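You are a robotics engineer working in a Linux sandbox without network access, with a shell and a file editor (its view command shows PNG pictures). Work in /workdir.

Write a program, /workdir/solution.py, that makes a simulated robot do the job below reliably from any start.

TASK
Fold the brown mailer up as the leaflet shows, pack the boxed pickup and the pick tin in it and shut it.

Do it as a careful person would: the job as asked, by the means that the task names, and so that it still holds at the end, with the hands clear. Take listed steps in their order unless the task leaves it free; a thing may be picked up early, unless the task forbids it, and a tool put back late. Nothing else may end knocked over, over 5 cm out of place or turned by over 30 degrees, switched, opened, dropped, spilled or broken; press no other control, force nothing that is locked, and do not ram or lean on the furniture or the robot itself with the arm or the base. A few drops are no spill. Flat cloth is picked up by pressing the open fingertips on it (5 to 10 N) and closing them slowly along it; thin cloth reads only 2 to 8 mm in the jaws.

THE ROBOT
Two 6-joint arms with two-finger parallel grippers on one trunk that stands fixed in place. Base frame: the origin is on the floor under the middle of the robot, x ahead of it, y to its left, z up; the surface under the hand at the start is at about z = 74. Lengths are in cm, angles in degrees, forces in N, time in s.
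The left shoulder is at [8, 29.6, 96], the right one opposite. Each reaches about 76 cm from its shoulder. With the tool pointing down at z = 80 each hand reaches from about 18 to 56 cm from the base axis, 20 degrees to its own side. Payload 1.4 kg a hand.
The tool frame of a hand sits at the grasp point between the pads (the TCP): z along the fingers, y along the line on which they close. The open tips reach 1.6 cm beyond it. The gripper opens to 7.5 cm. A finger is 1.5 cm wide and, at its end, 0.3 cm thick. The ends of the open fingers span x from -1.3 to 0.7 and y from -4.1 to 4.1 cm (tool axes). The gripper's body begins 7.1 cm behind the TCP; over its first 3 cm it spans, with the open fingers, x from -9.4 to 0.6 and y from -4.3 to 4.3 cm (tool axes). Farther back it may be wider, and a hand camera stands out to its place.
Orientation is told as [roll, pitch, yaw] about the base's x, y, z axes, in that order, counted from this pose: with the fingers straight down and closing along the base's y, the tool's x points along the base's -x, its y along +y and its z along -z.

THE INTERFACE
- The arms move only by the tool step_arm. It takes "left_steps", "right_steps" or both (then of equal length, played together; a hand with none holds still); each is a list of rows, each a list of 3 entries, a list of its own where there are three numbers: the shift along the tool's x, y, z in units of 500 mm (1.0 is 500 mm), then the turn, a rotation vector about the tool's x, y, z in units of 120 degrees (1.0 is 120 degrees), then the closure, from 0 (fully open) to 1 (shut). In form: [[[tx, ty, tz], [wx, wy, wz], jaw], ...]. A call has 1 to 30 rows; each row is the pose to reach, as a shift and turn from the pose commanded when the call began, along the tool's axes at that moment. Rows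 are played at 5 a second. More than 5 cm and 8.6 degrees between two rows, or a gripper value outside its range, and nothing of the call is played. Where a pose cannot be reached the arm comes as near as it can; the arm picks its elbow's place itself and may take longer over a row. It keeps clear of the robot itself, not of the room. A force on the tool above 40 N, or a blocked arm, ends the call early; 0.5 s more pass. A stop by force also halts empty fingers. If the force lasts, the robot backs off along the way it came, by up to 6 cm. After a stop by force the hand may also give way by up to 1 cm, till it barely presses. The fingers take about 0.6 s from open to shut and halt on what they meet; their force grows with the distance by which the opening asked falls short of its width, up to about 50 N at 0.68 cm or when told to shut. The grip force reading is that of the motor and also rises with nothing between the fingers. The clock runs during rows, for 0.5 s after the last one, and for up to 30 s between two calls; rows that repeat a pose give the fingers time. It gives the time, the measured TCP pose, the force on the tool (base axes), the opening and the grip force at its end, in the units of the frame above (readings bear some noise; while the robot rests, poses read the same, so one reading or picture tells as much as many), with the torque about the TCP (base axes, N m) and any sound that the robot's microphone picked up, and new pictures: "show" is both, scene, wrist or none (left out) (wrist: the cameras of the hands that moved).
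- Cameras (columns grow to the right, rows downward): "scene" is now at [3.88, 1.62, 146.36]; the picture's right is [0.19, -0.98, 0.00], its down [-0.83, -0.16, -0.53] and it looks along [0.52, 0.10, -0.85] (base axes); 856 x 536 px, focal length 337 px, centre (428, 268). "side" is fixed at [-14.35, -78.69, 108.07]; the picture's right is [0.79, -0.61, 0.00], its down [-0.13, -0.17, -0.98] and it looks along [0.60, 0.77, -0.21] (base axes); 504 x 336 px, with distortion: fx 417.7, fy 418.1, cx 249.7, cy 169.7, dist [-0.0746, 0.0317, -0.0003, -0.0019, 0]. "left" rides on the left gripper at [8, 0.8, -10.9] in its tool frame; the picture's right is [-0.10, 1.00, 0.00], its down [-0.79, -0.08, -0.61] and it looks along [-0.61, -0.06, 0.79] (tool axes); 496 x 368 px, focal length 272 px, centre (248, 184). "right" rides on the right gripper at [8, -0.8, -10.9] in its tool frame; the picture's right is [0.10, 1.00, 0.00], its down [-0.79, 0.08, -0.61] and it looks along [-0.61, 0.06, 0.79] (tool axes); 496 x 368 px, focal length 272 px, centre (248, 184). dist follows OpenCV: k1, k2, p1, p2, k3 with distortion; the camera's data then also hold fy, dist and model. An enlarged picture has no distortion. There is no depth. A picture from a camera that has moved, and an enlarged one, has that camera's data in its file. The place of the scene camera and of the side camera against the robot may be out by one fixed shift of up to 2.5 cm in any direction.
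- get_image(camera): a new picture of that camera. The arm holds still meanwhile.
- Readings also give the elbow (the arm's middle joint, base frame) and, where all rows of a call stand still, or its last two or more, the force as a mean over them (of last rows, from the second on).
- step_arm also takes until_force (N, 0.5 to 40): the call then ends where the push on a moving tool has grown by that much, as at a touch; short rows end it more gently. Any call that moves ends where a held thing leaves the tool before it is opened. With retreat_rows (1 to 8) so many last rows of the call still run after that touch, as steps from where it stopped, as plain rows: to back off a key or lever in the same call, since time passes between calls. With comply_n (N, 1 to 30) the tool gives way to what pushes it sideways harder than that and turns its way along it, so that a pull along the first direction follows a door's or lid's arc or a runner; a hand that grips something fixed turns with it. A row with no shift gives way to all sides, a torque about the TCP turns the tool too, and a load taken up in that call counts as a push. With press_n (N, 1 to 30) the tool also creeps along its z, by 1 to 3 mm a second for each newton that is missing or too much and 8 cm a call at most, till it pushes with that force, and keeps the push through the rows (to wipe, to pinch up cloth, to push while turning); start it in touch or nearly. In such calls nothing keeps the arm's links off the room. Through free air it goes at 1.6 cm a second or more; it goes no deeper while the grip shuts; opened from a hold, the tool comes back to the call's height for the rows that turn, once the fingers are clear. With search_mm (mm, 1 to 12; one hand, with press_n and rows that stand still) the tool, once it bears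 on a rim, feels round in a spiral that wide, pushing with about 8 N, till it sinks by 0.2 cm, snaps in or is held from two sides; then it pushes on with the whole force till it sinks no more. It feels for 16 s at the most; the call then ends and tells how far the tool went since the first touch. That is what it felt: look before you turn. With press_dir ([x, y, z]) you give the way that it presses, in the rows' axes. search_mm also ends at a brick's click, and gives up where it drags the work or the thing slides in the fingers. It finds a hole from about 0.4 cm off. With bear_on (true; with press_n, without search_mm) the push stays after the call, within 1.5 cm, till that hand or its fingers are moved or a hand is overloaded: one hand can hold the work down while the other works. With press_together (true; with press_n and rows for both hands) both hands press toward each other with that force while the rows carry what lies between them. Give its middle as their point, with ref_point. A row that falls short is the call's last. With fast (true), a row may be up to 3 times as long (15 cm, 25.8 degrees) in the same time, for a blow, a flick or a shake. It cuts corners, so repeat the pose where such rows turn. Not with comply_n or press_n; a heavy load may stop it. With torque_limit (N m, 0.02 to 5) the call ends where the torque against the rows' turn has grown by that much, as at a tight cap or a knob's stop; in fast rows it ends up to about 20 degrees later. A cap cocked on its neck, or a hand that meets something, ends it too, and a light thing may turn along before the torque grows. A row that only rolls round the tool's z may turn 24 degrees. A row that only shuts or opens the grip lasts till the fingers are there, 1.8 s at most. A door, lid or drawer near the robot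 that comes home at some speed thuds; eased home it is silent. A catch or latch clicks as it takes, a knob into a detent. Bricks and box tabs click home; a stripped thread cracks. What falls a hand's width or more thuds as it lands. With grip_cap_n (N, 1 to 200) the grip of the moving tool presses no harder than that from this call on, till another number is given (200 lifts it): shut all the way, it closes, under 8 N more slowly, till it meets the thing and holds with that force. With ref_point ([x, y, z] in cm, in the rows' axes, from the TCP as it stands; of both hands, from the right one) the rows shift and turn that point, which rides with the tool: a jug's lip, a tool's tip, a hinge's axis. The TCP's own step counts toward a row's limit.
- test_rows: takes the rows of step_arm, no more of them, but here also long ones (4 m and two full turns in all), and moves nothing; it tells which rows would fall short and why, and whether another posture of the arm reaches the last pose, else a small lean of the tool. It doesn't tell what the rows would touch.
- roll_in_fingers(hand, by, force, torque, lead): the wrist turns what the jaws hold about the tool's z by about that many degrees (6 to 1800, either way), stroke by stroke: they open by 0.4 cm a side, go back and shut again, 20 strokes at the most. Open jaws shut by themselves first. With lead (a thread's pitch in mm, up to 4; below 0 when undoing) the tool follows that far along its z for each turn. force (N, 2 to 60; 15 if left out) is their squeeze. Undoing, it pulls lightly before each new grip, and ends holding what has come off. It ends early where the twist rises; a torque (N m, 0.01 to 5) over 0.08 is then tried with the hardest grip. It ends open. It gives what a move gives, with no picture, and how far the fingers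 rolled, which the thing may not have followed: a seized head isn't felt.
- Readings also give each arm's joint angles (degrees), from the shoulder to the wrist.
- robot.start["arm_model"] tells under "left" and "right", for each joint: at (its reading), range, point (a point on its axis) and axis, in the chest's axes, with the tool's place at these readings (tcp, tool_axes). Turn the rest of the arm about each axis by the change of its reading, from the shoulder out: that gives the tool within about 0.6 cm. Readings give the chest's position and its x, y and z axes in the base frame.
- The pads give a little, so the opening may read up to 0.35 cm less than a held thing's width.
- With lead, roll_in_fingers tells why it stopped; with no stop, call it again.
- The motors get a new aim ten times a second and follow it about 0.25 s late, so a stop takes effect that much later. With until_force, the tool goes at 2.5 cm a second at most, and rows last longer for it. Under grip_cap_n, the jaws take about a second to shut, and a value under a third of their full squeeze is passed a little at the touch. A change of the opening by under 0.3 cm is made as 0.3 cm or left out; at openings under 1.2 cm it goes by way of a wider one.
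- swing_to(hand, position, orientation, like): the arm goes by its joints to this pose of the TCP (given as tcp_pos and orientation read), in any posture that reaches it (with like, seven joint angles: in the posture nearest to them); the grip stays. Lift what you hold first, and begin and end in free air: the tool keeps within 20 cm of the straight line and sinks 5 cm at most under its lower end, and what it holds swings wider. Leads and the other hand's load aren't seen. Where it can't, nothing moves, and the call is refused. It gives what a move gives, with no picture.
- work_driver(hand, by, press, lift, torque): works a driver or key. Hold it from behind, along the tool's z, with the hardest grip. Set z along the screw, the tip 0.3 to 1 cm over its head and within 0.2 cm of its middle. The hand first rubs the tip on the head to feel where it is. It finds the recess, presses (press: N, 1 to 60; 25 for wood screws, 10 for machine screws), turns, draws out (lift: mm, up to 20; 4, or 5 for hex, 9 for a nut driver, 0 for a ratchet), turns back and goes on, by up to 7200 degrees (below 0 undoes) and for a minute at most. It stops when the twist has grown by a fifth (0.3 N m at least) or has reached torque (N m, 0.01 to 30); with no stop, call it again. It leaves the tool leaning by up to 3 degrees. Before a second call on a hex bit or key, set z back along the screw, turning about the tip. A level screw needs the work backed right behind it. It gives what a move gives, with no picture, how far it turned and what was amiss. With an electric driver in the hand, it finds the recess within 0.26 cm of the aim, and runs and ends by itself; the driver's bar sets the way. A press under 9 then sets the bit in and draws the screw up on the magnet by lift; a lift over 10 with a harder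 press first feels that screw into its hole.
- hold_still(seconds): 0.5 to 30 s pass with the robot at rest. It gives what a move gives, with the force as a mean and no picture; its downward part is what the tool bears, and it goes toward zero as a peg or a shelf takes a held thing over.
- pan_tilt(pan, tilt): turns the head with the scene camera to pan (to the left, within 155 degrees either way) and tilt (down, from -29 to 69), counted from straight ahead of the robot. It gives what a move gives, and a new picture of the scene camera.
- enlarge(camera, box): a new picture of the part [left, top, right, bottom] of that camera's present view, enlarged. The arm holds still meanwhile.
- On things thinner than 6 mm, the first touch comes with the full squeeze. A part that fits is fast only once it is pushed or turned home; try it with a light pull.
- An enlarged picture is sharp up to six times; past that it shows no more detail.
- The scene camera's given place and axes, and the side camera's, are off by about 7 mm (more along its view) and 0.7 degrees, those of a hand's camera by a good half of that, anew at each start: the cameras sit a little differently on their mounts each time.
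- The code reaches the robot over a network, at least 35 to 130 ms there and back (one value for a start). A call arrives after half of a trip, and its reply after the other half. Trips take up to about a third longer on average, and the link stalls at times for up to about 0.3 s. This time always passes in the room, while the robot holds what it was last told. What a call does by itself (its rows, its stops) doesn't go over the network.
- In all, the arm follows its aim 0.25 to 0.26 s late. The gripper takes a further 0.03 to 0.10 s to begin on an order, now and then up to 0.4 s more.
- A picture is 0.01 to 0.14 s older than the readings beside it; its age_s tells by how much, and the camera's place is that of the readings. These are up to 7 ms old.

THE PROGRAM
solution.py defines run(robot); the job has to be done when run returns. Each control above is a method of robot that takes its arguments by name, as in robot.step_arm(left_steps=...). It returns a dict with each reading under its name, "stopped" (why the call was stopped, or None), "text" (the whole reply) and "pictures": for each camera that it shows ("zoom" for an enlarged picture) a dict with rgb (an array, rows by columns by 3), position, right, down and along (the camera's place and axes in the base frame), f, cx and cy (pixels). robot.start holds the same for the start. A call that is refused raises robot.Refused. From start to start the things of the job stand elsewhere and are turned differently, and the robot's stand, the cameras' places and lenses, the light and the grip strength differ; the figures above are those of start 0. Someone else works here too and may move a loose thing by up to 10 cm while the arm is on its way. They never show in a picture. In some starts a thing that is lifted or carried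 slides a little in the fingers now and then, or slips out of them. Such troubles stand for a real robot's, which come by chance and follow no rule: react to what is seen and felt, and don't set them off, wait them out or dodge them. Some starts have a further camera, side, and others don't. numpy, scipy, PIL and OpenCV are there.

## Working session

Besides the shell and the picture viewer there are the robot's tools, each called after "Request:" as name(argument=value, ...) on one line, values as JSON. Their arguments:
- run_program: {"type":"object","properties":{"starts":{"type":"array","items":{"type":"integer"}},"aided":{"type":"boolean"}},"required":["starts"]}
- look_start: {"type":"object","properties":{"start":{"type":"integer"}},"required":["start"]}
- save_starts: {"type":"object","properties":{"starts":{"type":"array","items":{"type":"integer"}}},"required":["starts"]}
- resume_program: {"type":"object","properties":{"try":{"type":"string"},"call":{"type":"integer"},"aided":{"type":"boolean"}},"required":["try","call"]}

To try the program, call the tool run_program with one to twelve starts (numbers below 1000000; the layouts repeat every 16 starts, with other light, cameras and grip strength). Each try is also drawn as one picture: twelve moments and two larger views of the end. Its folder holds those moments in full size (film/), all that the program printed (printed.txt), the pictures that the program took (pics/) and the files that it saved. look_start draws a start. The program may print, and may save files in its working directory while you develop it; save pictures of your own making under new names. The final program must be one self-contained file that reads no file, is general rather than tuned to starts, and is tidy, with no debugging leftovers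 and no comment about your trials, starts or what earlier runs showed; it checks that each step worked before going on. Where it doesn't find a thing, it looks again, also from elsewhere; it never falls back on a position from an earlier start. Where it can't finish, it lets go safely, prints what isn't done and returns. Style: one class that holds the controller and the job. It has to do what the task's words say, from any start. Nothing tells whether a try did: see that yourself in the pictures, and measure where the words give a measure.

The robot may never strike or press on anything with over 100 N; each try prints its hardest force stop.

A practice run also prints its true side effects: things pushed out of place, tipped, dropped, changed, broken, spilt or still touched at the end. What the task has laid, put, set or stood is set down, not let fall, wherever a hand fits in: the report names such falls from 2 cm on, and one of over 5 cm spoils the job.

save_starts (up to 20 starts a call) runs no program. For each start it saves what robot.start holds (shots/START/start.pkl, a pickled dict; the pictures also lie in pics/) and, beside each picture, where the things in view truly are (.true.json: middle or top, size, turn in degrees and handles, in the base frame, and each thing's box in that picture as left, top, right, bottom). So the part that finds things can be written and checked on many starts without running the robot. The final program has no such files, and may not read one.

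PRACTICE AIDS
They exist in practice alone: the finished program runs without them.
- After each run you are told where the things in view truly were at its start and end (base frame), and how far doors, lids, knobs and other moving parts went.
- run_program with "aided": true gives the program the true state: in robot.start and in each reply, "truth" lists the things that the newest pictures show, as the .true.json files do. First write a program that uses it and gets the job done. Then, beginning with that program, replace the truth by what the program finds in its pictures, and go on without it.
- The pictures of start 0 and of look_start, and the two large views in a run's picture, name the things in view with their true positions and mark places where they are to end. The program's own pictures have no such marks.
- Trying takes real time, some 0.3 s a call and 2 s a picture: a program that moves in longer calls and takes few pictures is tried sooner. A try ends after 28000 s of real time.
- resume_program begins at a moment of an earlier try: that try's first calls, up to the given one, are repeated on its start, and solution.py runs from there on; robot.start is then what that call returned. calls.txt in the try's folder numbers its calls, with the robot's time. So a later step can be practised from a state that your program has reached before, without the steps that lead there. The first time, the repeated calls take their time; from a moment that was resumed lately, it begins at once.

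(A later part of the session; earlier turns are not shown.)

```bash
cd /workdir && cat src/27_look.py src/30_setup.py src/70_job.py src/90_run.py
```

```text
    def expect(self, angles, spread=8):
        """Take these creases to have come to these angles, more or less."""
        entries = [BLANK.start + 2 + INDEX[panel] for panel in angles]
        self.state[entries] = list(angles.values())
        self.loosen(entries, [spread] * len(entries))
        self.unsure |= set(angles)

    def mailer_view(self):
        corners = self.corners()
        return self.scene_view(np.vstack([corners - (4, 4, 0), corners + (4, 4, 0)]))

    def glance(self):
        """Check in mid step that the mailer lies where it lay, and note how it has crept."""
        view = self.mailer_view()
        before, score = self.find_mailer(view, [0], 2)
        found, best = self.find_mailer(view, range(-30, 31, 5), 12)
        if best > score + 0.06:
            raise Upset('the mailer has moved')
        self.loosen(PLACE, (0.5, 0.5, 1.5))
        self.fit(view)

    def follow_mailer(self):
        """Find the mailer's place anew; returns the view that showed it."""
        view = self.mailer_view()
        self.state[PLACE], _ = self.find_mailer(view, range(-30, 31, 3), 14)
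        self.loosen(PLACE, (0.7, 0.7, 2))
        self.fit(view)
        return view

    def raised(self, hand, panel, angle):
        """How far a flap that a hand has just pried stays up."""
        self.expect({panel: angle})
        self.find_angles([self.wrist_view(hand), self.mailer_view()], [panel])
        return self.angle(panel)

    def study(self, view):
        """Add to a view what likeness() needs: at half size, the area that each pixel counts for the
        card (or against it, where the table shows); and the picture's slopes."""
        colours = self.colours(view)
        pixels = np.stack(np.mgrid[1:view['rgb'].shape[0]:2, 1:view['rgb'].shape[1]:2][::-1], -1)
        cells = cells_of(unproject(view, pixels, 0))
        plain = np.nan_to_num(np.minimum(sample(self.support, cells), sample(self.clearing, cells))) > 0
        area = (2 * np.linalg.norm(self.frame()[0] - view['eye']) / view['f']) ** 2
        view['card'] = area * (1.0 * (colours['card'][1::2, 1::2] & plain) - colours['table'][1::2, 1::2])
        slopes = [cv2.Sobel(view['logs'][..., c], cv2.CV_32F, 1 - along, along) / 8 for c in (0, 2) for along in (0, 1)]
        known = cv2.blur((colours['card'] | colours['table']).astype(np.float32), (9, 9)) > 0.6
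        view['slopes'] = np.where(known[..., None], np.stack(slopes, -1), np.nan).astype(np.float32)
        return view

    def likeness(self, views, blank):
        """How well a shape of the mailer explains the views, by its silhouette and its edges."""
        total, shape, outlines = 0.0, shape_of(blank), self.outlines(blank)
        offsets = np.arange(-3, 3.1)
        for view in views:
            total += K[0] * view['card'][filled([project(view, points) / 2 for points in outlines], view['card'].shape)].sum()
            _, _, pixels, normals, _ = self.visible_edges(view, shape)
            if len(pixels):
                slopes = sample(view['slopes'], pixels[:, None] + offsets[:, None] * normals[:, None]).reshape(len(pixels), -1, 2, 2)
                across = np.linalg.norm((slopes * normals[:, None, None]).sum(3), axis=2)
                total += K[1] * np.nansum((np.minimum(across / K[2], 1) * (1 - (offsets / 5) ** 2)).max(1) - K[3])
        return total

    def find_angles(self, views, panels):
        """Try angles for these panels, and places for the whole; keep the likeliest and fit them closely."""
        views = [self.study(view) for view in views]
        blank, expected = self.state[BLANK].copy(), self.state[BLANK].copy()
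        loose = sorted(2 + INDEX[panel] for panel in panels)

        def improve(entries, options):
            trials = np.tile(blank, (len(options) + 1, 1))
            trials[1:, entries] = options
            blank[:] = max(trials, key=lambda trial: self.likeness(views, trial) - K[4] * np.sqrt(np.abs(trial - expected)[3:] + 4).sum())

        for side in NAME:
            entries = [2 + INDEX[part, side] for part in ('outer', 'top', 'inner')]
            if entries[0] in loose:
                improve(entries, [(outer, fold / 3, fold * 2 / 3) for outer in range(0, 91, 15) for fold in range(0, 160, 20)])
        for i in loose:
            improve([i], np.arange(-48 if 'ear' in str(list(PANELS)[i - 2]) else -6, 115, 6)[:, None])
        for step in (3, 1.5):
            for i in (0, 1, 2, *loose):
                improve([i], blank[i] + vec(-2, -1, 1, 2)[:, None] * step * (0.1, 0.1, 0.3, 1)[min(i, 3)])
        self.state[BLANK] = blank
        self.loosen(BLANK.start + np.array(loose, int), [3] * len(loose))
        self.shares = [self.fit(view) for view in views]

    def look(self):
        """Park the hands and measure the mailer's place and all its creases."""
        self.park()
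        view = self.mailer_view()
        self.state[PLACE], _ = self.find_mailer(view, range(-30, 31, 3), 14)
        self.loosen(PLACE, (0.7, 0.7, 2))
        if self.angle('back') > 5:
            self.unsure |= {'front', 'back', 'lid'}
        self.find_angles([view, *(self.wrist_view(hand) for hand in NAME)], self.unsure)
        self.unsure = set()

    # ------------------------------------------------------------------ getting ready

    def move_away(self, goals):
        """Raise the hands, then take them to these waypoints."""
        paths = {}
        for hand, goal in goals.items():
            position, axes = true_pose(hand, *self.read_pose(hand), self.state[ARM[hand]])
            tip = position + axes @ TIP
            paths[hand] = [Way(vec(tip[0], tip[1], max(tip[2], TABLE + 13)), axes, self.gap[hand], 4.5), goal]
        try:
            self.move(paths, grip_cap_n=200)
        except Upset:
            self.move({hand: [goal] for hand, goal in goals.items()})

    def stand_back(self):
        """Take the hands out of the scene camera's view of the table."""
        self.move_away({hand: Way(vec(32, -46 * hand, TABLE + 28), SQUARE @ grip(hand, 70, 30, 0), OPEN, 4.5) for hand in NAME})

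    def park(self, *hands):
        """Take the hands to the mailer's sides, where their cameras see it."""
        origin = self.frame()[0]
        self.move_away({hand: Way(vec(np.clip(origin[0] - 3, 30, 40), origin[1] - 27 * hand, TABLE + 15),
                                  SQUARE @ grip(hand, 168, 10, 0), OPEN, 4.5) for hand in hands or NAME})

    def survey(self):
        """Find the flat blank, the table's edges and what stands on the table."""
        self.stand_back()
        for pan in (0, 30, -30):
            self.scene = self.call('pan_tilt', pan=pan, tilt=62)['pictures']['scene']
            view = self.view_of(self.scene)
            self.state[BLANK][:3] = 38, 0, 0
            self.state[BLANK][:3], score = self.find_mailer(view, range(0, 360, 5), 36)
            self.loosen(PLACE, (5, 5, 10))
            if score > 0.35 and self.fit(self.scene_view(self.corners()), WIDE):
                self.map_table(self.view_of(self.scene))
                return
        raise Unfinished('the mailer was not found')

    def calibrate(self):
        """Look at the flat blank from many poses, to learn how the hands are off."""
        middle = vec(*np.clip(self.state[BLANK][:2], (34, -7), (40, 7)), TABLE)
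        for (ahead, aside, height), *orientation in SIGHTS:
            self.move({hand: [Way(middle + (ahead, -aside * hand, height), SQUARE @ grip(hand, *orientation), OPEN, 4.5)]
                       for hand in NAME})
            for hand in NAME:
                view = self.wrist_view(hand)
                self.fit_fingertips(view)
                self.fit(view, WIDE)

    def plan(self):
        """Choose the leading hand and two places for the mailer: a near one to raise the back wall,
        and a farther one for the rest. The table has to bear the fingertips, and the hands need room."""
        def lack(field, need, place, points):
            spots = vec(*place[:2], 0) + np.pad(points, ((0, 0), (0, 1))) @ SQUARE.T
            return max(0, need - np.nan_to_num(sample(field, cells_of(spots)[None]), nan=-9).min())

        def cost(option):
            hand, near, far = option
            lacks = (lack(self.support, 1.6, near, [(5 * hand, -8), (18.5 * hand, 0), (-22.5 * hand, 0)]),
                     lack(self.support, 2, far, [(25, 0), (-25, 0), (9, -6), (-9, -6)]),
                     lack(self.clearing, 1.5, near, [(x, 29.7) for x in (-7, 0, 7)] + [(14, 21), (-14, 21)]),
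                     lack(self.clearing, 0, near, [(x * hand, 28) for x in range(10, 36, 5)]),
                     lack(self.clearing, 0, far, [(x, min(abs(x) + 2, 20)) for x in range(-35, 36, 5)]))
            return 10 * sum(lacks) + abs(near[0] - 32.5) + 0.5 * far[0] + 0.3 * abs(near[1]) + 0.5 * (hand == LEFT)

        return min(((hand, vec(x, y, -90), vec(far, y, -90)) for hand in NAME for x in np.arange(28.5, 39, 0.5)
                    for y in range(-12, 13, 2) for far in (38, 40) if far >= x), key=cost)

    def bring_to(self, goal):
        """Slide the mailer until it lies at goal = (x, y, yaw), if it isn't about there."""
        def arrived():
            miss = goal - self.state[BLANK][:3]
            return abs(miss[0]) < 1.2 and abs(miss[1]) < 2 and abs(wrap(miss[2])) < 4

        self.achieve('the mailer is not in reach', arrived, self.slide_blank, goal, tries=10)

    def stroke(self, goal):
        """Where one stroke toward goal leaves the blank, and the fingertips' tracks and axes for it.
        The farther apart they press, the better the blank turns; but the table has to bear them."""
        origin, frame = self.frame()
        yaw = self.state[BLANK][2]
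        wanted = wrap(goal[2] - yaw)
        sense = 1 if wanted > 0 else -1
        askew = (sense * (yaw + 90) + 62) % 90 - 62
        twist = sense * min(abs(wanted), 52 - askew)
        middles = origin + frame @ MIDDLE, vec(*goal[:2], TABLE) + turn([0, 0, goal[2]]) @ MIDDLE
        across = np.round(frame.T @ turn([0, 0, sense * askew]) @ (0, 1, 0))
        shares = np.linspace(0, 1, int(max(np.linalg.norm(middles[1] - middles[0]), abs(twist) / 4) / 2) + 3)
        for spread in (15, 13, 11, 8):
            tracks = {hand: [self.on_card(hand, middles[0] + (middles[1] - middles[0]) * share - turn([0, 0, yaw + twist * share])
                                          @ (hand * spread * across + abs(across[0]) * MIDDLE)) for share in shares] for hand in NAME}
            if all(room(hand, [way.point], way.axes) > 8 and sample(self.support, cells_of([[way.point]])) > 1
                   for hand, track in tracks.items() for way in track):
                break
        return np.r_[(middles[1] - turn([0, 0, yaw + twist]) @ MIDDLE)[:2], wrap(yaw + twist)], tracks

    @staticmethod
    def on_card(hand, spot):
        """A waypoint with the shut fingers pressed on flat card, leaning clear of the other hand."""
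        axes = SQUARE @ grip(hand, 180, 36, np.interp(spot[0], (32, 54), (0, -25)))
        return Way(spot + UP * (CARD + clearance(axes, 0) - 0.25), axes, 0, 2, -7 * UP)

    def slide_blank(self, goal):
        """One stroke toward goal = (x, y, yaw), with a fingertip of each hand pressed on the card."""
        stop, tracks = self.stroke(goal)
        self.move({hand: [track[0]._replace(point=track[0].point + UP * height, speed=speed, force=-force * UP)
                          for height, speed, force in ((10, 4.5, 0), (1.5, 3, 0), (0, 0.7, 0), (0, 0.7, 7))] for hand, track in tracks.items()})
        self.glance()
        paths = {hand: [after._replace(force=after.force + 4 * unit(after.point - before.point)) for before, after in zip(track, track[1:])]
                 for hand, track in tracks.items()}
        self.state[PLACE] = stop
        for _ in range(4):
            self.move(paths)
            self.follow_mailer()
            miss = np.r_[(stop - self.state[PLACE])[:2], wrap(stop[2] - self.state[PLACE][2])]
            self.dbg2.append(miss.round(1))
            if (np.abs(miss) < (0.6, 0.6, 1.5)).all() or abs(miss[2]) > 15 or abs(wrap(stop[2] - goal[2])) > 1:
                break
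            for hand, (*_, end) in paths.items():
                more = vec(*miss[:2], 0) + np.cross(UP * np.radians(miss[2]), end.point - self.frame()[0])
                paths[hand] = [end._replace(point=end.point + np.clip(more, -2, 2), speed=1)]
        self.move({hand: self.lift_off(hand, 10) for hand in NAME})

    # ------------------------------------------------------------------ the job

    def withdraw(self):
        """Let go of whatever the hands hold and draw them back along their fingers."""
        self.carrying = False
        for hand in NAME:
            position, axes = true_pose(hand, *self.read_pose(hand), self.state[ARM[hand]])
            here = Way(position + axes @ TIP, axes, min(OPEN, self.width(hand) + 1.5) if self.width(hand) > 0.15 else 0, 1.5)
            try:
                self.go(hand, here, here, here._replace(point=here.point - 7 * axes[:, 2] + UP))
            except Upset:
                pass

    def achieve(self, trouble, done, step, *arguments, tries=4):
        """Do a step, and look, until it is done."""
        for _ in range(tries):
            if done():
                return
            try:
                step(*arguments)
            except Upset:
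                self.withdraw()
                self.unsure = set(PANELS) - {'floor'} if self.angle('back') > 5 else self.unsure
            self.look()
        if not done():
            raise Unfinished(trouble)

    def prepare(self):
        self.survey()
        self.calibrate()
        self.lead, self.near, self.far = self.plan()
        self.clear_table(self.near, self.far)
        self.bring_to(self.near)
        self.calibrate()
        self.clear_table(self.near, self.far)
        self.look()

    def nearer_hand(self):
        return LEFT if self.frame()[0][1] > 2 else RIGHT

    def stages(self):
        """What may be left undone, the test of it, and the step for it with its hand."""
        lead = self.lead
        yield 'the back wall is not up', lambda: self.angle('back') > 65, self.raise_back, lead
        yield 'the mailer is not in reach', lambda: self.state[BLANK][0] > self.far[0] - 1.5, self.slide_blank, self.far
        yield 'the back wall is not up', lambda: self.angle(('wing', lead)) < 6, self.crease_back, lead
        yield 'the front wall is not up', lambda: self.angle('front') > 65, self.raise_front, lead
        for hand in (lead, -lead):
            yield (f'the {NAME[hand]} ears are not in',
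                   lambda: min(self.angle(('front ear', hand)), self.angle(('back ear', hand))) > EAR_IN, self.fold_ears, hand)
        for hand in (lead, -lead):
            yield f'the {NAME[hand]} side is not locked', lambda: self.side_locked(hand), self.fold_side, hand
        for hand in NAME:
            yield f'the {ITEM[hand].name} is not packed', lambda: self.packed(hand), self.pack, hand
        yield 'the tuck flap is not folded', lambda: self.angle('tuck') > 60, self.fold_tuck, self.nearer_hand()
        for hand in NAME:
            yield f'the {NAME[hand]} wing is not folded', lambda: self.angle(('wing', hand)) > 86, self.fold_wing, hand
        yield 'the lid is not shut', lambda: self.angle('lid') > 84, self.shut_lid, self.nearer_hand()


def run(robot):
    job = MailerJob(robot)
    try:
        job.prepare()
        for stage in job.stages():
            job.achieve(*stage)
    except (Unfinished, Upset) as trouble:
        job.withdraw()
        print('Not done:', trouble)
```

```bash
cd /workdir && cat src/50_pack.py src/60_close.py; cat dev/harness.py dev/job.py dev/r.py dev/tail.py dev/mk; cat runs/089_start13/ck_7.txt; ls runs | tail -14
```

```text
    # ------------------------------------------------------------------ packing

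    def locate(self, hand):
        """Where a hand's item lies: by the scene camera, or else by the cameras of the hands."""
        self.stand_back()
        place = self.find_item(hand, self.scene_view())
        for spot in ((30, 40), (45, 35), (30, 15), (42, 5)):
            if place is None:
                self.go(hand, Way(vec(spot[0], -spot[1] * hand, TABLE + 26), SQUARE @ grip(hand, 90, 20, 0), OPEN, 4.5))
                place = self.find_item(hand, self.wrist_view(hand))
        if place is None:
            raise Unfinished(f'the {ITEM[hand].name} was not found')
        return place

    def on_item(self, hand, place):
        """The waypoint at which the open fingers stand round an item."""
        item = ITEM[hand]
        middle = vec(*place[:2], TABLE + item.grip_height)
        radial = atan2(*(middle - shoulder(hand))[1::-1])
        headings = place[2] + vec(0, 180) if item.length else radial + vec(0, 40, -40, 80, -80)
        options = [tool(fin, back) for back in (33, 20, 45) for fin in sorted(headings, key=lambda fin: abs(wrap(fin - radial)))]
        axes = easiest(hand, [middle, middle + 8 * UP], options)
        return Way(middle + item.nearer * unit(axes[:, 0] * (1, 1, 0)), axes, OPEN, 1.5)

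    def pick_up(self, hand, place):
        """Take an item, with a look from just above it; returns the waypoint of the grip."""
        for _ in range(4):
            way = self.on_item(hand, place)
            self.go(hand, way._replace(point=way.point + UP - 8 * way.axes[:, 2], speed=4.5))
            place, before = self.find_item(hand, self.wrist_view(hand)), place
            if place is None:
                raise Upset('the item is gone')
            if np.linalg.norm(place[:2] - before[:2]) < 2.5:
                break
        way = self.on_item(hand, place)
        self.go(hand, way._replace(point=way.point + UP - 4 * way.axes[:, 2], speed=3), way)
        self.go(hand, *[way._replace(gap=0)] * 3, grip_cap_n=15)
        if abs(self.width(hand) - ITEM[hand].width + 0.1) > 0.5:
            raise Upset('the grip missed')
        self.carrying = True
        return way._replace(gap=0)

    def set_down(self, hand, way):
        self.go(hand, way._replace(point=way.point + 1.7 * UP, speed=1.5), way._replace(speed=0.5))
        self.carrying = False
        way = way._replace(gap=self.width(hand) + 0.8)
        self.go(hand, way, way, way, way._replace(point=way.point + 3.5 * UP, speed=1.5))

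    def clear_table(self, near, far):
        """Set the items aside where the blank or the hands would meet them."""
        for hand in NAME:
            work = [vec(*place[:2], 0) + SQUARE @ (x, y, 0) for place in (near, far) for x in (-33, 33) for y in (-20, 32)]
            away = distance_to(filled([cells_of(np.vstack([work, self.corners()]))]))

            def clear():
                return sample(away, cells_of(self.locate(hand)[:2])[None, None]) > ITEM[hand].length / 2 + 3

            reach = np.linalg.norm((MAP - shoulder(hand))[..., :2], axis=2)
            costs = np.linalg.norm(MAP[..., :2] - (42, near[1] - 40 * hand), axis=2) + 10 * sum(np.maximum(lack, 0) for lack in (
                ITEM[hand].length / 2 + 5 - away, 6 - self.support, 9 - self.clearing, reach - 50, 32 - MAP[..., 0]))
            self.achieve(f'the {ITEM[hand].name} is in the way', clear, self.set_aside, hand, MAP.reshape(-1, 3)[costs.argmin()])

    def set_aside(self, hand, spot):
        held = self.pick_up(hand, self.locate(hand))
        aside = held._replace(point=vec(*spot[:2], held.point[2]), axes=tool(-20 * hand, atan2(-held.axes[2, 0], -held.axes[2, 2])))
        self.go(hand, held._replace(point=held.point + 1.7 * UP), aside._replace(point=aside.point + 1.7 * UP, speed=3))
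        self.set_down(hand, aside)

    def packed(self, hand):
        origin, frame = self.frame()
        view = self.mailer_view()
        pixels = patches(self.colours(view)[hand])[:1]
        if not pixels:
            return False
        x, y, _ = (unproject(view, pixels[0].mean(0), ITEM[hand].height) - origin) @ frame
        return abs(x) < 7 and abs(y) < 4

    def pack(self, hand):
        """Carry an item low to the mailer's side, lift it in there, clear of the lid, and set it down."""
        item = ITEM[hand]
        held = self.pick_up(hand, self.locate(hand))
        axes, (x, y), height = grip(hand, 90, atan2(-held.axes[2, 0], -held.axes[2, 2]), 0), item.berth, item.grip_height + CARD
        self.go(hand, held._replace(point=held.point + 1.7 * UP), self.at((20 * hand, -2, height + 1.5), axes),
                self.at((20 * hand, -2, height + 8.7), axes))
        self.glance()
        self.go(hand, self.at((x, -2, height + 8.7), axes), self.at((x, y, height + 8.2), axes))
        self.set_down(hand, self.at((x, y, height), axes))
        self.go(hand, self.at((x, y - 2, 12), axes, self.gap[hand], 2))

    # ------------------------------------------------------------------ shutting

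    def on_lid(self, point, axes, gap=0.0, speed=3.0, force=(0, 0, 0), lid=None):
        """A waypoint that rides with the lid, told as if the lid stood upright."""
        tipped = turn([self.angle('back') - 90 + (self.angle('lid') if lid is None else lid), 0, 0])
        return self.at(HINGE + tipped @ (point - HINGE), tipped @ axes, gap, speed, tipped @ force)

    def by_lid_side(self, hand, aside, gap, speed=2.0, force=(0, 0, 0)):
        """A waypoint with the fingers on both faces of the upright lid and its flat wing."""
        return self.on_lid(vec(hand * aside, 5.64, 10.3), grip(hand, 180, 65, 0), gap, speed, force, 0)

    def behind_tuck(self, hand, angle, radius=5.2, push=0.0, speed=1.0):
        along, onward = vec(0, -sin(angle), cos(angle)), vec(0, -cos(angle), -sin(angle))
        axes = grip(hand, 180, 52, np.interp(angle, (70, 170), (-3, -32)))
        return self.on_lid(vec(-2.5 * hand, 5.64, 18.04) + radius * along - 0.5 * onward, axes, 0, speed, push * onward, 0)

    def behind_wing(self, hand, angle, radius=4.6, push=0.0, speed=1.0):
        along, onward = vec(hand * cos(angle), -sin(angle), 0), vec(-hand * sin(angle), -cos(angle), 0)
        axes = grip(hand, 90, np.interp(angle, (20, 75, 150), (11, 28, 50)), 62)
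        return self.on_lid(vec(8.2 * hand, 5.64, 12.1) + radius * along - 0.6 * onward, axes, 0, speed, push * onward, 0)

    def by_front_wall(self, hand, height, gap, speed=2.0, ahead=0.0, force=0.0):
        return self.at((3.5 * hand, -5.64 + ahead, height), grip(hand, 180, 30, 0), gap, speed, -force * UP)

    def over_corner(self, hand, lid, along, gap, lean, force=1.5, speed=1.0):
        """A waypoint with the far fingertip on the lid, along from its hinge, and the near one before the tuck."""
        outward = vec(0, cos(lid), sin(lid))
        far = HINGE + (hand, 0, 0) + along * vec(0, -sin(lid), cos(lid)) + 0.3 * outward
        return self.at(far - gap / 2 * vec(0, cos(lean), -sin(lean)), grip(hand, 180, 35, lean), gap, speed, -force * UP)

    def squeezing(self, hand, lid, lean, tuck=118, radius=3.5):
        """over_corner() with the near fingertip folding the tuck, so that the two pushes balance."""
        slope = 90 - lid - lean
        return self.over_corner(hand, lid, 11 - radius * sin(tuck - slope) / sin(slope), radius * sin(tuck) / sin(slope) + 0.4, lean, 5)

    def fold_tuck(self, hand):
        """Fold the tuck flap, but not so far that it loses its spring: that is what keeps the lid shut."""
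        self.go(-hand, self.by_lid_side(-hand, 18, 4, 4.5), self.by_lid_side(-hand, 7.1, 4))
        self.go(-hand, *[self.by_lid_side(-hand, 7.1, 0)] * 2, grip_cap_n=40)
        behind = self.behind_tuck(hand, -18, speed=2)
        self.go(hand, behind._replace(point=behind.point + (-3, -11 * hand, 3), speed=4.5),
                behind._replace(point=behind.point + 3 * UP), behind)
        for angle in range(10, 131, 15):
            push = np.interp(angle, (10, 50, 100), (4, 5, 4))
            self.move({hand: [self.behind_tuck(hand, angle, push=push)],
                       -hand: [self.by_lid_side(-hand, 7.1, 0, force=vec(0, 0.7 * push * cos(angle), 0))]})
        self.wait(8)
        back = [self.behind_tuck(hand, angle) for angle in (110, 90, 70, 55)]
        self.move({hand: back + [back[-1]._replace(point=back[-1].point + (0, -10 * hand, 3), speed=3)],
                   -hand: [self.by_lid_side(-hand, 7.1, 0)]})
        self.go(-hand, *[self.by_lid_side(-hand, 7.1, 3)] * 3, self.by_lid_side(-hand, 18, 3))
        self.expect({'tuck': 76})

    def fold_wing(self, hand):
        self.go(-hand, self.by_front_wall(-hand, 12, 3, 4.5, -3), self.by_front_wall(-hand, 8.3, 3), self.by_front_wall(-hand, 4.8, 3))
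        self.go(-hand, *[self.by_front_wall(-hand, 4.8, 0)] * 2, grip_cap_n=25)
        self.go(-hand, self.by_front_wall(-hand, 4.8, 0, force=6))
        outside = self.behind_wing(hand, -22, 8, speed=3)
        self.go(hand, outside._replace(point=outside.point + (0, -3 * hand, 3), speed=4.5), outside, self.behind_wing(hand, -22),
                *[self.behind_wing(hand, angle, push=1 + angle / 60) for angle in range(5, 171, 15)])
        self.wait(10)
        back = [self.behind_wing(hand, angle) for angle in (150, 130, 110, 90, 70)]
        self.go(hand, *back, back[-1]._replace(point=back[-1].point + (0, -8 * hand, 3), speed=3))
        self.go(-hand, *[self.by_front_wall(-hand, 4.8, 3)] * 3, self.by_front_wall(-hand, 8.3, 3), self.by_front_wall(-hand, 12, 3, 3, -3))
        self.expect({('wing', hand): 95})

    def shut_lid(self, hand):
        """Lower the lid with the tuck flap squeezed in, so that it enters behind the front wall; then press it home."""
        above = self.over_corner(hand, -4, 14.5, 5.4, 0, 0, 3)
        self.go(hand, above._replace(point=above.point + (-2, -14 * hand, 0), speed=4.5), above, grip_cap_n=20)
        self.go(hand, self.over_corner(hand, -4, 12, 5.4, 0, 2), self.over_corner(hand, -4, 11, 5.4, 0, 3),
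                self.over_corner(hand, -3, 10, 5, 0, 4),
                *[self.squeezing(hand, lid, np.interp(lid, (0, 35, 62), (0, 3, -22)), 118, 4.1)
                  for lid in (2, 8, 16, 24, 35, 42, 48, 54, 58, 62)],
                *[self.over_corner(hand, lid, 6.2, gap, lean, force) for lid, gap, lean, force in
                  ((64, 5.5, -4, 4), (66, OPEN, 0, 4), (78, OPEN, 0, 4), (88, OPEN, 0, 5), (90, OPEN, 0, 10))])
        self.wait(10)
        self.go(hand, self.over_corner(hand, 80, 6.2, OPEN, 0, 0))
        self.go(hand, *self.lift_off(hand, 20))
        self.expect({'lid': 90, 'tuck': 90})


import pickle, glob, time
np.set_printoptions(precision=2, suppress=True, linewidth=170)
_log = open('log.txt', 'w'); _print = print
def print(*a): _print(*a, file=_log, flush=True)
TRUE = {'front': 'front wall', 'back': 'back wall', 'lid': 'lid', 'tuck': 'tuck flap'}
for _s in NAME:
    for _k, _v in (('front ear', 'front ear'), ('back ear', 'back ear'), ('wing', 'lid wing'), ('outer', 'outer wall'), ('top', 'wall top'), ('inner', 'inner wall')):
        TRUE[_k, _s] = NAME[_s] + ' ' + _v
def short(n): return n if isinstance(n, str) else 'RL'[n[1] < 0] + ''.join(w[0] for w in n[0].split())
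class Abort(Exception): pass
class Dev(MailerJob):
    def __init__(s, robot):
        s.T = {}; s.calls = 0; s.nrec = 0; s.fresh = set()
        if 'scene' not in (robot.start.get('pictures') or {}):
            robot.start['pictures'] = {'scene': None}
        super().__init__(robot); s.take(robot.start)
    def take(s, r):
        for t in r.get('truth') or []: s.T[t['name']] = t; s.fresh.add(t['name'])
    def call(s, control, **k):
        r = super().call(control, **k); s.calls += 1; s.take(r)
        if r.get('stopped'): print('STOP', s.calls, r['stopped'][:90])
        if r.get('sound') or 'click' in r['text'] or 'thud' in r['text']: print('SOUND', s.calls, r.get('sound') or [l for l in r['text'].split('\n') if 'click' in l or 'thud' in l])
        if 'short' in r['text'] and control == 'step_arm': print('SHORT', s.calls, '|'.join(l[:12] + l[l.find('('):][:130] for l in r['text'].split('\n') if 'short' in l))
        if getattr(s, 'strict', 1) and (r.get('stopped') and 'held thing' not in r['stopped'] or ('short' in r['text'] and control == 'step_arm')):
            s.strict = 0; s.peek('abort', NAME); raise Abort
        return r
    def rows_to(s, hand, w):
        rows = super().rows_to(hand, w); sl = [joints_of(hand, p, a) for p, a, g in rows]; q, m = min(sl, key=lambda x: x[1])
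        if m < 0: print('IK', s.calls, NAME[hand], 'slack %.0f' % m, q.round())
        return rows
    def ckpt(s, tag):
        print('CKPT', tag, 'call', s.calls, 't=%.0f' % s.reading['clock'])
        pickle.dump({k: v for k, v in s.__dict__.items() if k != 'robot'}, open('ck_%s.pkl' % tag, 'wb'))
    def restore(s, run, tag):
        rd = s.reading; s.__dict__.update(pickle.load(open(glob.glob('/workdir/runs/%s*/ck_%s.pkl' % (run, tag))[0], 'rb'))); s.reading.update(rd)
    def true_angles(s): return {n: s.T['brown mailer ' + v]['now'] for n, v in TRUE.items() if 'brown mailer ' + v in s.T}
    def tell(s, tag=''):
        m = s.T['brown mailer']
        print('%-10s t=%.0f' % (tag, s.reading['clock']), m['centre'], m['yaw'], m['tilt'],
              ' '.join('%s%s=%.0f' % (short(n), '' if 'brown mailer ' + TRUE[n] in s.fresh else '?', a) for n, a in s.true_angles().items() if abs(a) > .7))
    def peek(s, tag='', hands=()):
        s.fresh = set(); v = s.scene_view(s.frame()[0] + vec([-14, -24, 0], [26, 24, 0], [0, 0, 18])); s.tell(tag)
        for h in hands: s.hand(h)
        return v
    def hand(s, h, tag=''):
        p, R = s.tip(h); rp, rR = s.read_pose(h); cp, cR = s.command[h]; F = s.frame()[1]
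        print('   ', tag, NAME[h], 'tip', p, 'lag', (rp + rR @ TIP - cp - cR @ TIP) @ F, 'rot', (turn_of(rR @ cR.T) @ F).round(1), 'F', (vec(*s.reading[NAME[h] + '_wrist_force']) @ F).round(1), 'w', s.width(h))
    def record(s, tag, views):
        s.nrec += 1
        pickle.dump(dict(tag=tag, state=s.state.copy(), doubt=s.doubt.copy(), T=dict(s.T), angles=s.true_angles(),
                         views=[dict(v, logs=None, rgb=cv2.imencode('.png', v['rgb'])[1]) for v in views]), open('rec_%02d.pkl' % s.nrec, 'wb'))
    def sync(s, tag='', refit=True):
        s.fresh = set(); views = [s.scene_view(s.corners())] + [s.wrist_view(h) for h in NAME]
        for n, a in s.true_angles().items(): s.state[56 + INDEX[n]] = a
        s.record(tag, views); m = s.T['brown mailer']
        if refit:
            s.state[54:57] = s.true_place(); s.loosen(np.arange(54, 57), [.5, .5, 1.5]); s.loosen(np.arange(57, len(s.state)), np.full(17, .5)[:len(s.state) - 57])
            print('    fit', ['%.2f' % s.fit(v) for v in views])
        s.tell(tag)
    def true_place(s):
        m = s.T['brown mailer']; return vec(*m['centre'][:2], m['yaw']) + getattr(s, 'bias', 0)
    def note_bias(s):
        s.bias = 0; s.bias = s.state[54:57] - s.true_place(); print('bias', s.bias)
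    def fit_place(s):
        v = s.scene_view(s.corners())
        for n, a in s.true_angles().items(): s.state[56 + INDEX[n]] = a
        if s.T['brown mailer']['tilt'] < 2: s.state[54:57] = s.true_place()
        s.loosen(np.arange(54, 57), [.5, .5, 1.5]); return s.fit(v)
    def trace(s, hand, path, names, every=1):
        F = s.frame()[1]
        for i in range(0, len(path), every):
            s.go(hand, *path[i:i + every]); s.scene_view(s.corners()); rp, rR = s.read_pose(hand); cp, cR = s.command[hand]; a = s.true_angles()
            print('    %2d' % i, 'tip', s.tip(hand)[0].round(1), 'lag', ((rp + rR @ TIP - cp - cR @ TIP) @ F).round(1), 'F', (vec(*s.reading[NAME[hand] + '_wrist_force']) @ F).round(),
                  ' '.join('%s=%.0f' % (short(n), a.get(n, -999)) for n in names), s.T['brown mailer']['centre'][:2], s.T['brown mailer']['yaw'], s.T['brown mailer']['tilt'])
    def shove(s, h, name, goal):
        t=s.T[name]; c=vec(*t['centre']); fin=wrap(t['yaw']-(45 if h==RIGHT else -45)); fin=(fin+90)%180-90+(45 if h==RIGHT else -45); A=tool(fin); c[2]=TABLE+.8; g=vec(*goal,TABLE+.9)
        s.go(h,Way(c+10*UP,A,OPEN,4.5),Way(c,A,OPEN,2)); s.go(h,*[Way(c,A,0)]*3,grip_cap_n=15); print('w',s.width(h))
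        s.go(h,Way(c+1.5*UP,A,0,1),Way(g+1.5*UP,A,0,3),Way(g,A,0,.7)); s.go(h,Way(g,A,OPEN),Way(g,A,OPEN),Way(g+10*UP,A,OPEN),grip_cap_n=200); s.park(h)
    def closeup(s, h, point, half=60):
        v=s.wrist_view(h); o,F=s.frame(); u=project(v,o+F@vec(*point)); u=np.clip(u,(half,half*.74),(496-half,368-half*.74))
        z=s.view_of(s.call('enlarge',camera=NAME[h],box=[int(u[0]-half),int(u[1]-half*.74),int(u[0]+half),int(u[1]+half*.74)])['pictures']['zoom'],h); s.record('close',[z]); return z

class Job(Dev):
    strict=0; inject=True; stage=''; last={}; bias=0; give_up=2
    def call(s, control, **k):
        r=MailerJob.call(s,control,**k); s.calls+=1; s.take(r)
        if r.get('stopped'): print('  STOP',s.calls,s.where(),r['stopped'][:70])
        h=re.findall('heard:(.*)',r['text'])
        if h: print('  heard',s.calls,s.where(),h[0][:40])
        if 'out of reach' in r['text'] and control=='step_arm': print('  SHORT',s.calls,s.where(),'|'.join(l[:12]+l[l.find('('):][:100] for l in r['text'].split('\n') if 'short' in l))
        return r
    watch=(); watching=()
    def move(s,paths,**k):
        try: super().move(paths,**k)
        finally:
            w=s.where(2)
            if s.watch and w.split(':')[0] in s.watching: s.show(list(paths)[0])
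    def show(s,h):
                w=s.where(); s.fresh=set(); s.scene_view(s.frame()[0]+vec([-12,-22,0],[22,22,0],[0,0,16])); a=s.true_angles(); m=s.T['brown mailer']; F=s.frame()[1]
                o=s.true_place()-s.state[54:57]
                print('  ',s.calls,w[:4]+w[w.find(':'):],'RL'[h<0],s.tip(h)[0].round(1),'F',(vec(*s.reading[NAME[h]+'_wrist_force'])@F).round(),'w',s.width(h),' '.join(('%s=%.1f' if n in('front','back') else '%s=%.0f')%(short(n),a[n]) for n in [n if n in a else (n,s.side) for n in s.watch]),
                      'off %.1f %.1f %.0f'%(*(vec(*o[:2],0)@F)[:2],wrap(o[2])) if max(abs(o[0]),abs(o[1]),abs(wrap(o[2]))/4)>.25 else '','tilt %.0f'%m['tilt'] if m['tilt']>1.5 else '')
                s.ckpt('c%d'%s.calls,0)
    def wait(s,t):
        super().wait(t)
        if s.watch and s.where().split(':')[0] in s.watching: s.show(s.side)
    def where(s,*_):
        import traceback
        f=[x for x in traceback.extract_stack() if x.name not in('where','show','call','move','go','shut','wait','rows_to','<dictcomp>','move_away')][-1]; return '%s:%d'%(f.name,f.lineno)
    def err(s):
        if 'brown mailer' not in s.T: return ''
        e=s.state[54:57]-s.true_place(); e[2]=wrap(e[2]); return 'err %.1f %.1f %.1f'%tuple(e)
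    def survey(s):
        super().survey(); s.record('survey',[s.view_of(s.scene)])
    def calibrate(s):
        super().calibrate(); s.scene_view(s.corners()); s.bias=0; e=s.state[54:57]-s.true_place(); e[2]=wrap(e[2]); s.bias=e
    def plan(s):
        r=super().plan(); print('plan',r[0],r[1][:2],r[2][:2]); return r
    def find_item(s,h,v,*a):
        r=super().find_item(h,v,*a); t=s.T.get(ITEM[h].name)
        if v['hand'] or r is None:
            s.record('item%d'%h,[v]); b=s.bias+np.zeros(3)
            if r is None or t is None or np.abs(r[:2]-t['centre'][:2]-b[:2]).max()>.6: print('  item',h,None if r is None or t is None else vec(*r[:2]-t['centre'][:2]-b[:2],(r[2]-t['yaw']+90)%180-90 if h<0 else 0).round(1),'%.2f'%np.abs(getattr(s,'dbg',9)).mean())
        return r
    def slide_blank(s,*a):
        s.dbg2=[]; super().slide_blank(*a); s.dbg2[-1].__abs__().max()>3 and print('  miss',s.dbg2[-1])
    def withdraw(s):
        import sys; print('  upset',sys.exc_info()[1],'w',s.width(1),s.width(-1)); super().withdraw()
    def set_down(s,h,w):
        wd=s.width(h); super().set_down(h,w)
    def glance(s):
        try: super().glance()
        except Upset: print('  MOVED',s.calls,s.where(),s.err()); raise
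        e=s.state[54:57]-s.true_place()
        if s.T['brown mailer']['tilt']<2 and (np.abs(e[:2]).max()>.45 or abs(wrap(e[2]))>1.5): print('  glance',s.calls,s.err())
    def mailer_view(s):
        s.lastview=super().mailer_view(); return s.lastview
    def raised(s,h,p,a):
        s.fresh=set(); r=super().raised(h,p,a); print('  pried',short(p),'%.0f/%.0f'%(r,s.true_angles()[p])); return r
    def refresh(s,panels=TRUE):
        for n in panels:
            if 'brown mailer '+TRUE[n] not in s.fresh and n not in('front','back'): s.scene_view(s.outlines(s.state[BLANK])[INDEX[n]].mean(0)[None])
    def record(s,tag,views):
        super().record(tag,views); f='rec_%02d.pkl'%s.nrec; r=pickle.load(open(f,'rb')); r['fresh']=[n for n in TRUE if 'brown mailer '+TRUE[n] in s.fresh]; r['bias']=s.bias; r['panels']=getattr(s,'panels',()); pickle.dump(r,open(f,'wb'))
    def find_angles(s,views,panels):
        s.refresh(panels); s.panels=set(panels); s.record(('look ' if len(views)>2 else 'raised ')+s.stage,views); super().find_angles(views,panels)
    def look(s):
        s.fresh=set(); super().look(); A=s.true_angles(); m=s.T['brown mailer']; e=s.err(); out=[]
        for n,a in A.items():
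            b=s.angle(n); fresh='brown mailer '+TRUE[n] in s.fresh; off=fresh and abs(a-b)>3.5
            if off or abs(b-s.last.get(n,0))>3.5: out.append('%s=%.0f%s'%(short(n),b,'/%.0f!'%a if off else '')); s.last={**s.last,n:b}
        if s.stage[:3]!='set': print('%s %d'%(s.stage,s.calls),'(%.1f %.1f %.0f)'%(*m['centre'][:2],m['yaw']),e if max(abs(float(x))*w for x,w in zip(e.split()[1:],(1,1,.3)))>.35 else '','' if min(s.shares)>.3 else 'fit %s'%vec(*s.shares).round(1),'TILT' if m['tilt']>3 else '',*out)
    def achieve(s,trouble,done,step,*a,tries=4):
        s.side=a[0]; s.stage=step.__name__+('RL'[a[0]<0] if isinstance(a[0],int) else '')
        super().achieve(trouble,done,step,*a,tries=tries if tries>4 else min(tries,s.give_up))
    def ckpt(s,tag,txt=1):
        pickle.dump({k:v for k,v in s.__dict__.items() if k not in('robot','lastview')},open('ck_%s.pkl'%tag,'wb')); txt and _print('CALL',s.calls,file=open('ck_%s.txt'%tag,'w'))
def work(d,first=0,last=99):
    try:
        if not first: d.prepare()
        for i,stage in enumerate(d.stages(),1):
            if first<=i<=last: d.ckpt(str(i)); d.achieve(*stage)
        last>90 and print('END',d.calls,[d.T[i.name]['centre'] for i in ITEM.values()])
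    except (Unfinished,Upset) as t:
        print('NOT DONE',t); raise Abort
def run(robot):
    d=Job(robot); d.restore('088_start13','4'); d.give_up=1
    d.watch=['front','front ear']; d.watching=('raise_front',); work(d,4,6)
    d.watch=['outer','top','inner','front','back']; d.watching=('fold_side','press_tabs'); work(d,7,7)

_run=run
def run(robot):
    try: _run(robot)
    except Abort: pass
#!/bin/bash
cd /workdir; cat src/[0-8]*.py dev/harness.py dev/job.py dev/$1.py dev/tail.py > solution.py; python3 -m py_compile solution.py
CALL 240
076_start13
077_start13
078_start13
079_start13
080_start13
081_start13
082_start13
083_start13
084_start13
085_start13
086_start13
087_start13
088_start13
089_start13
```

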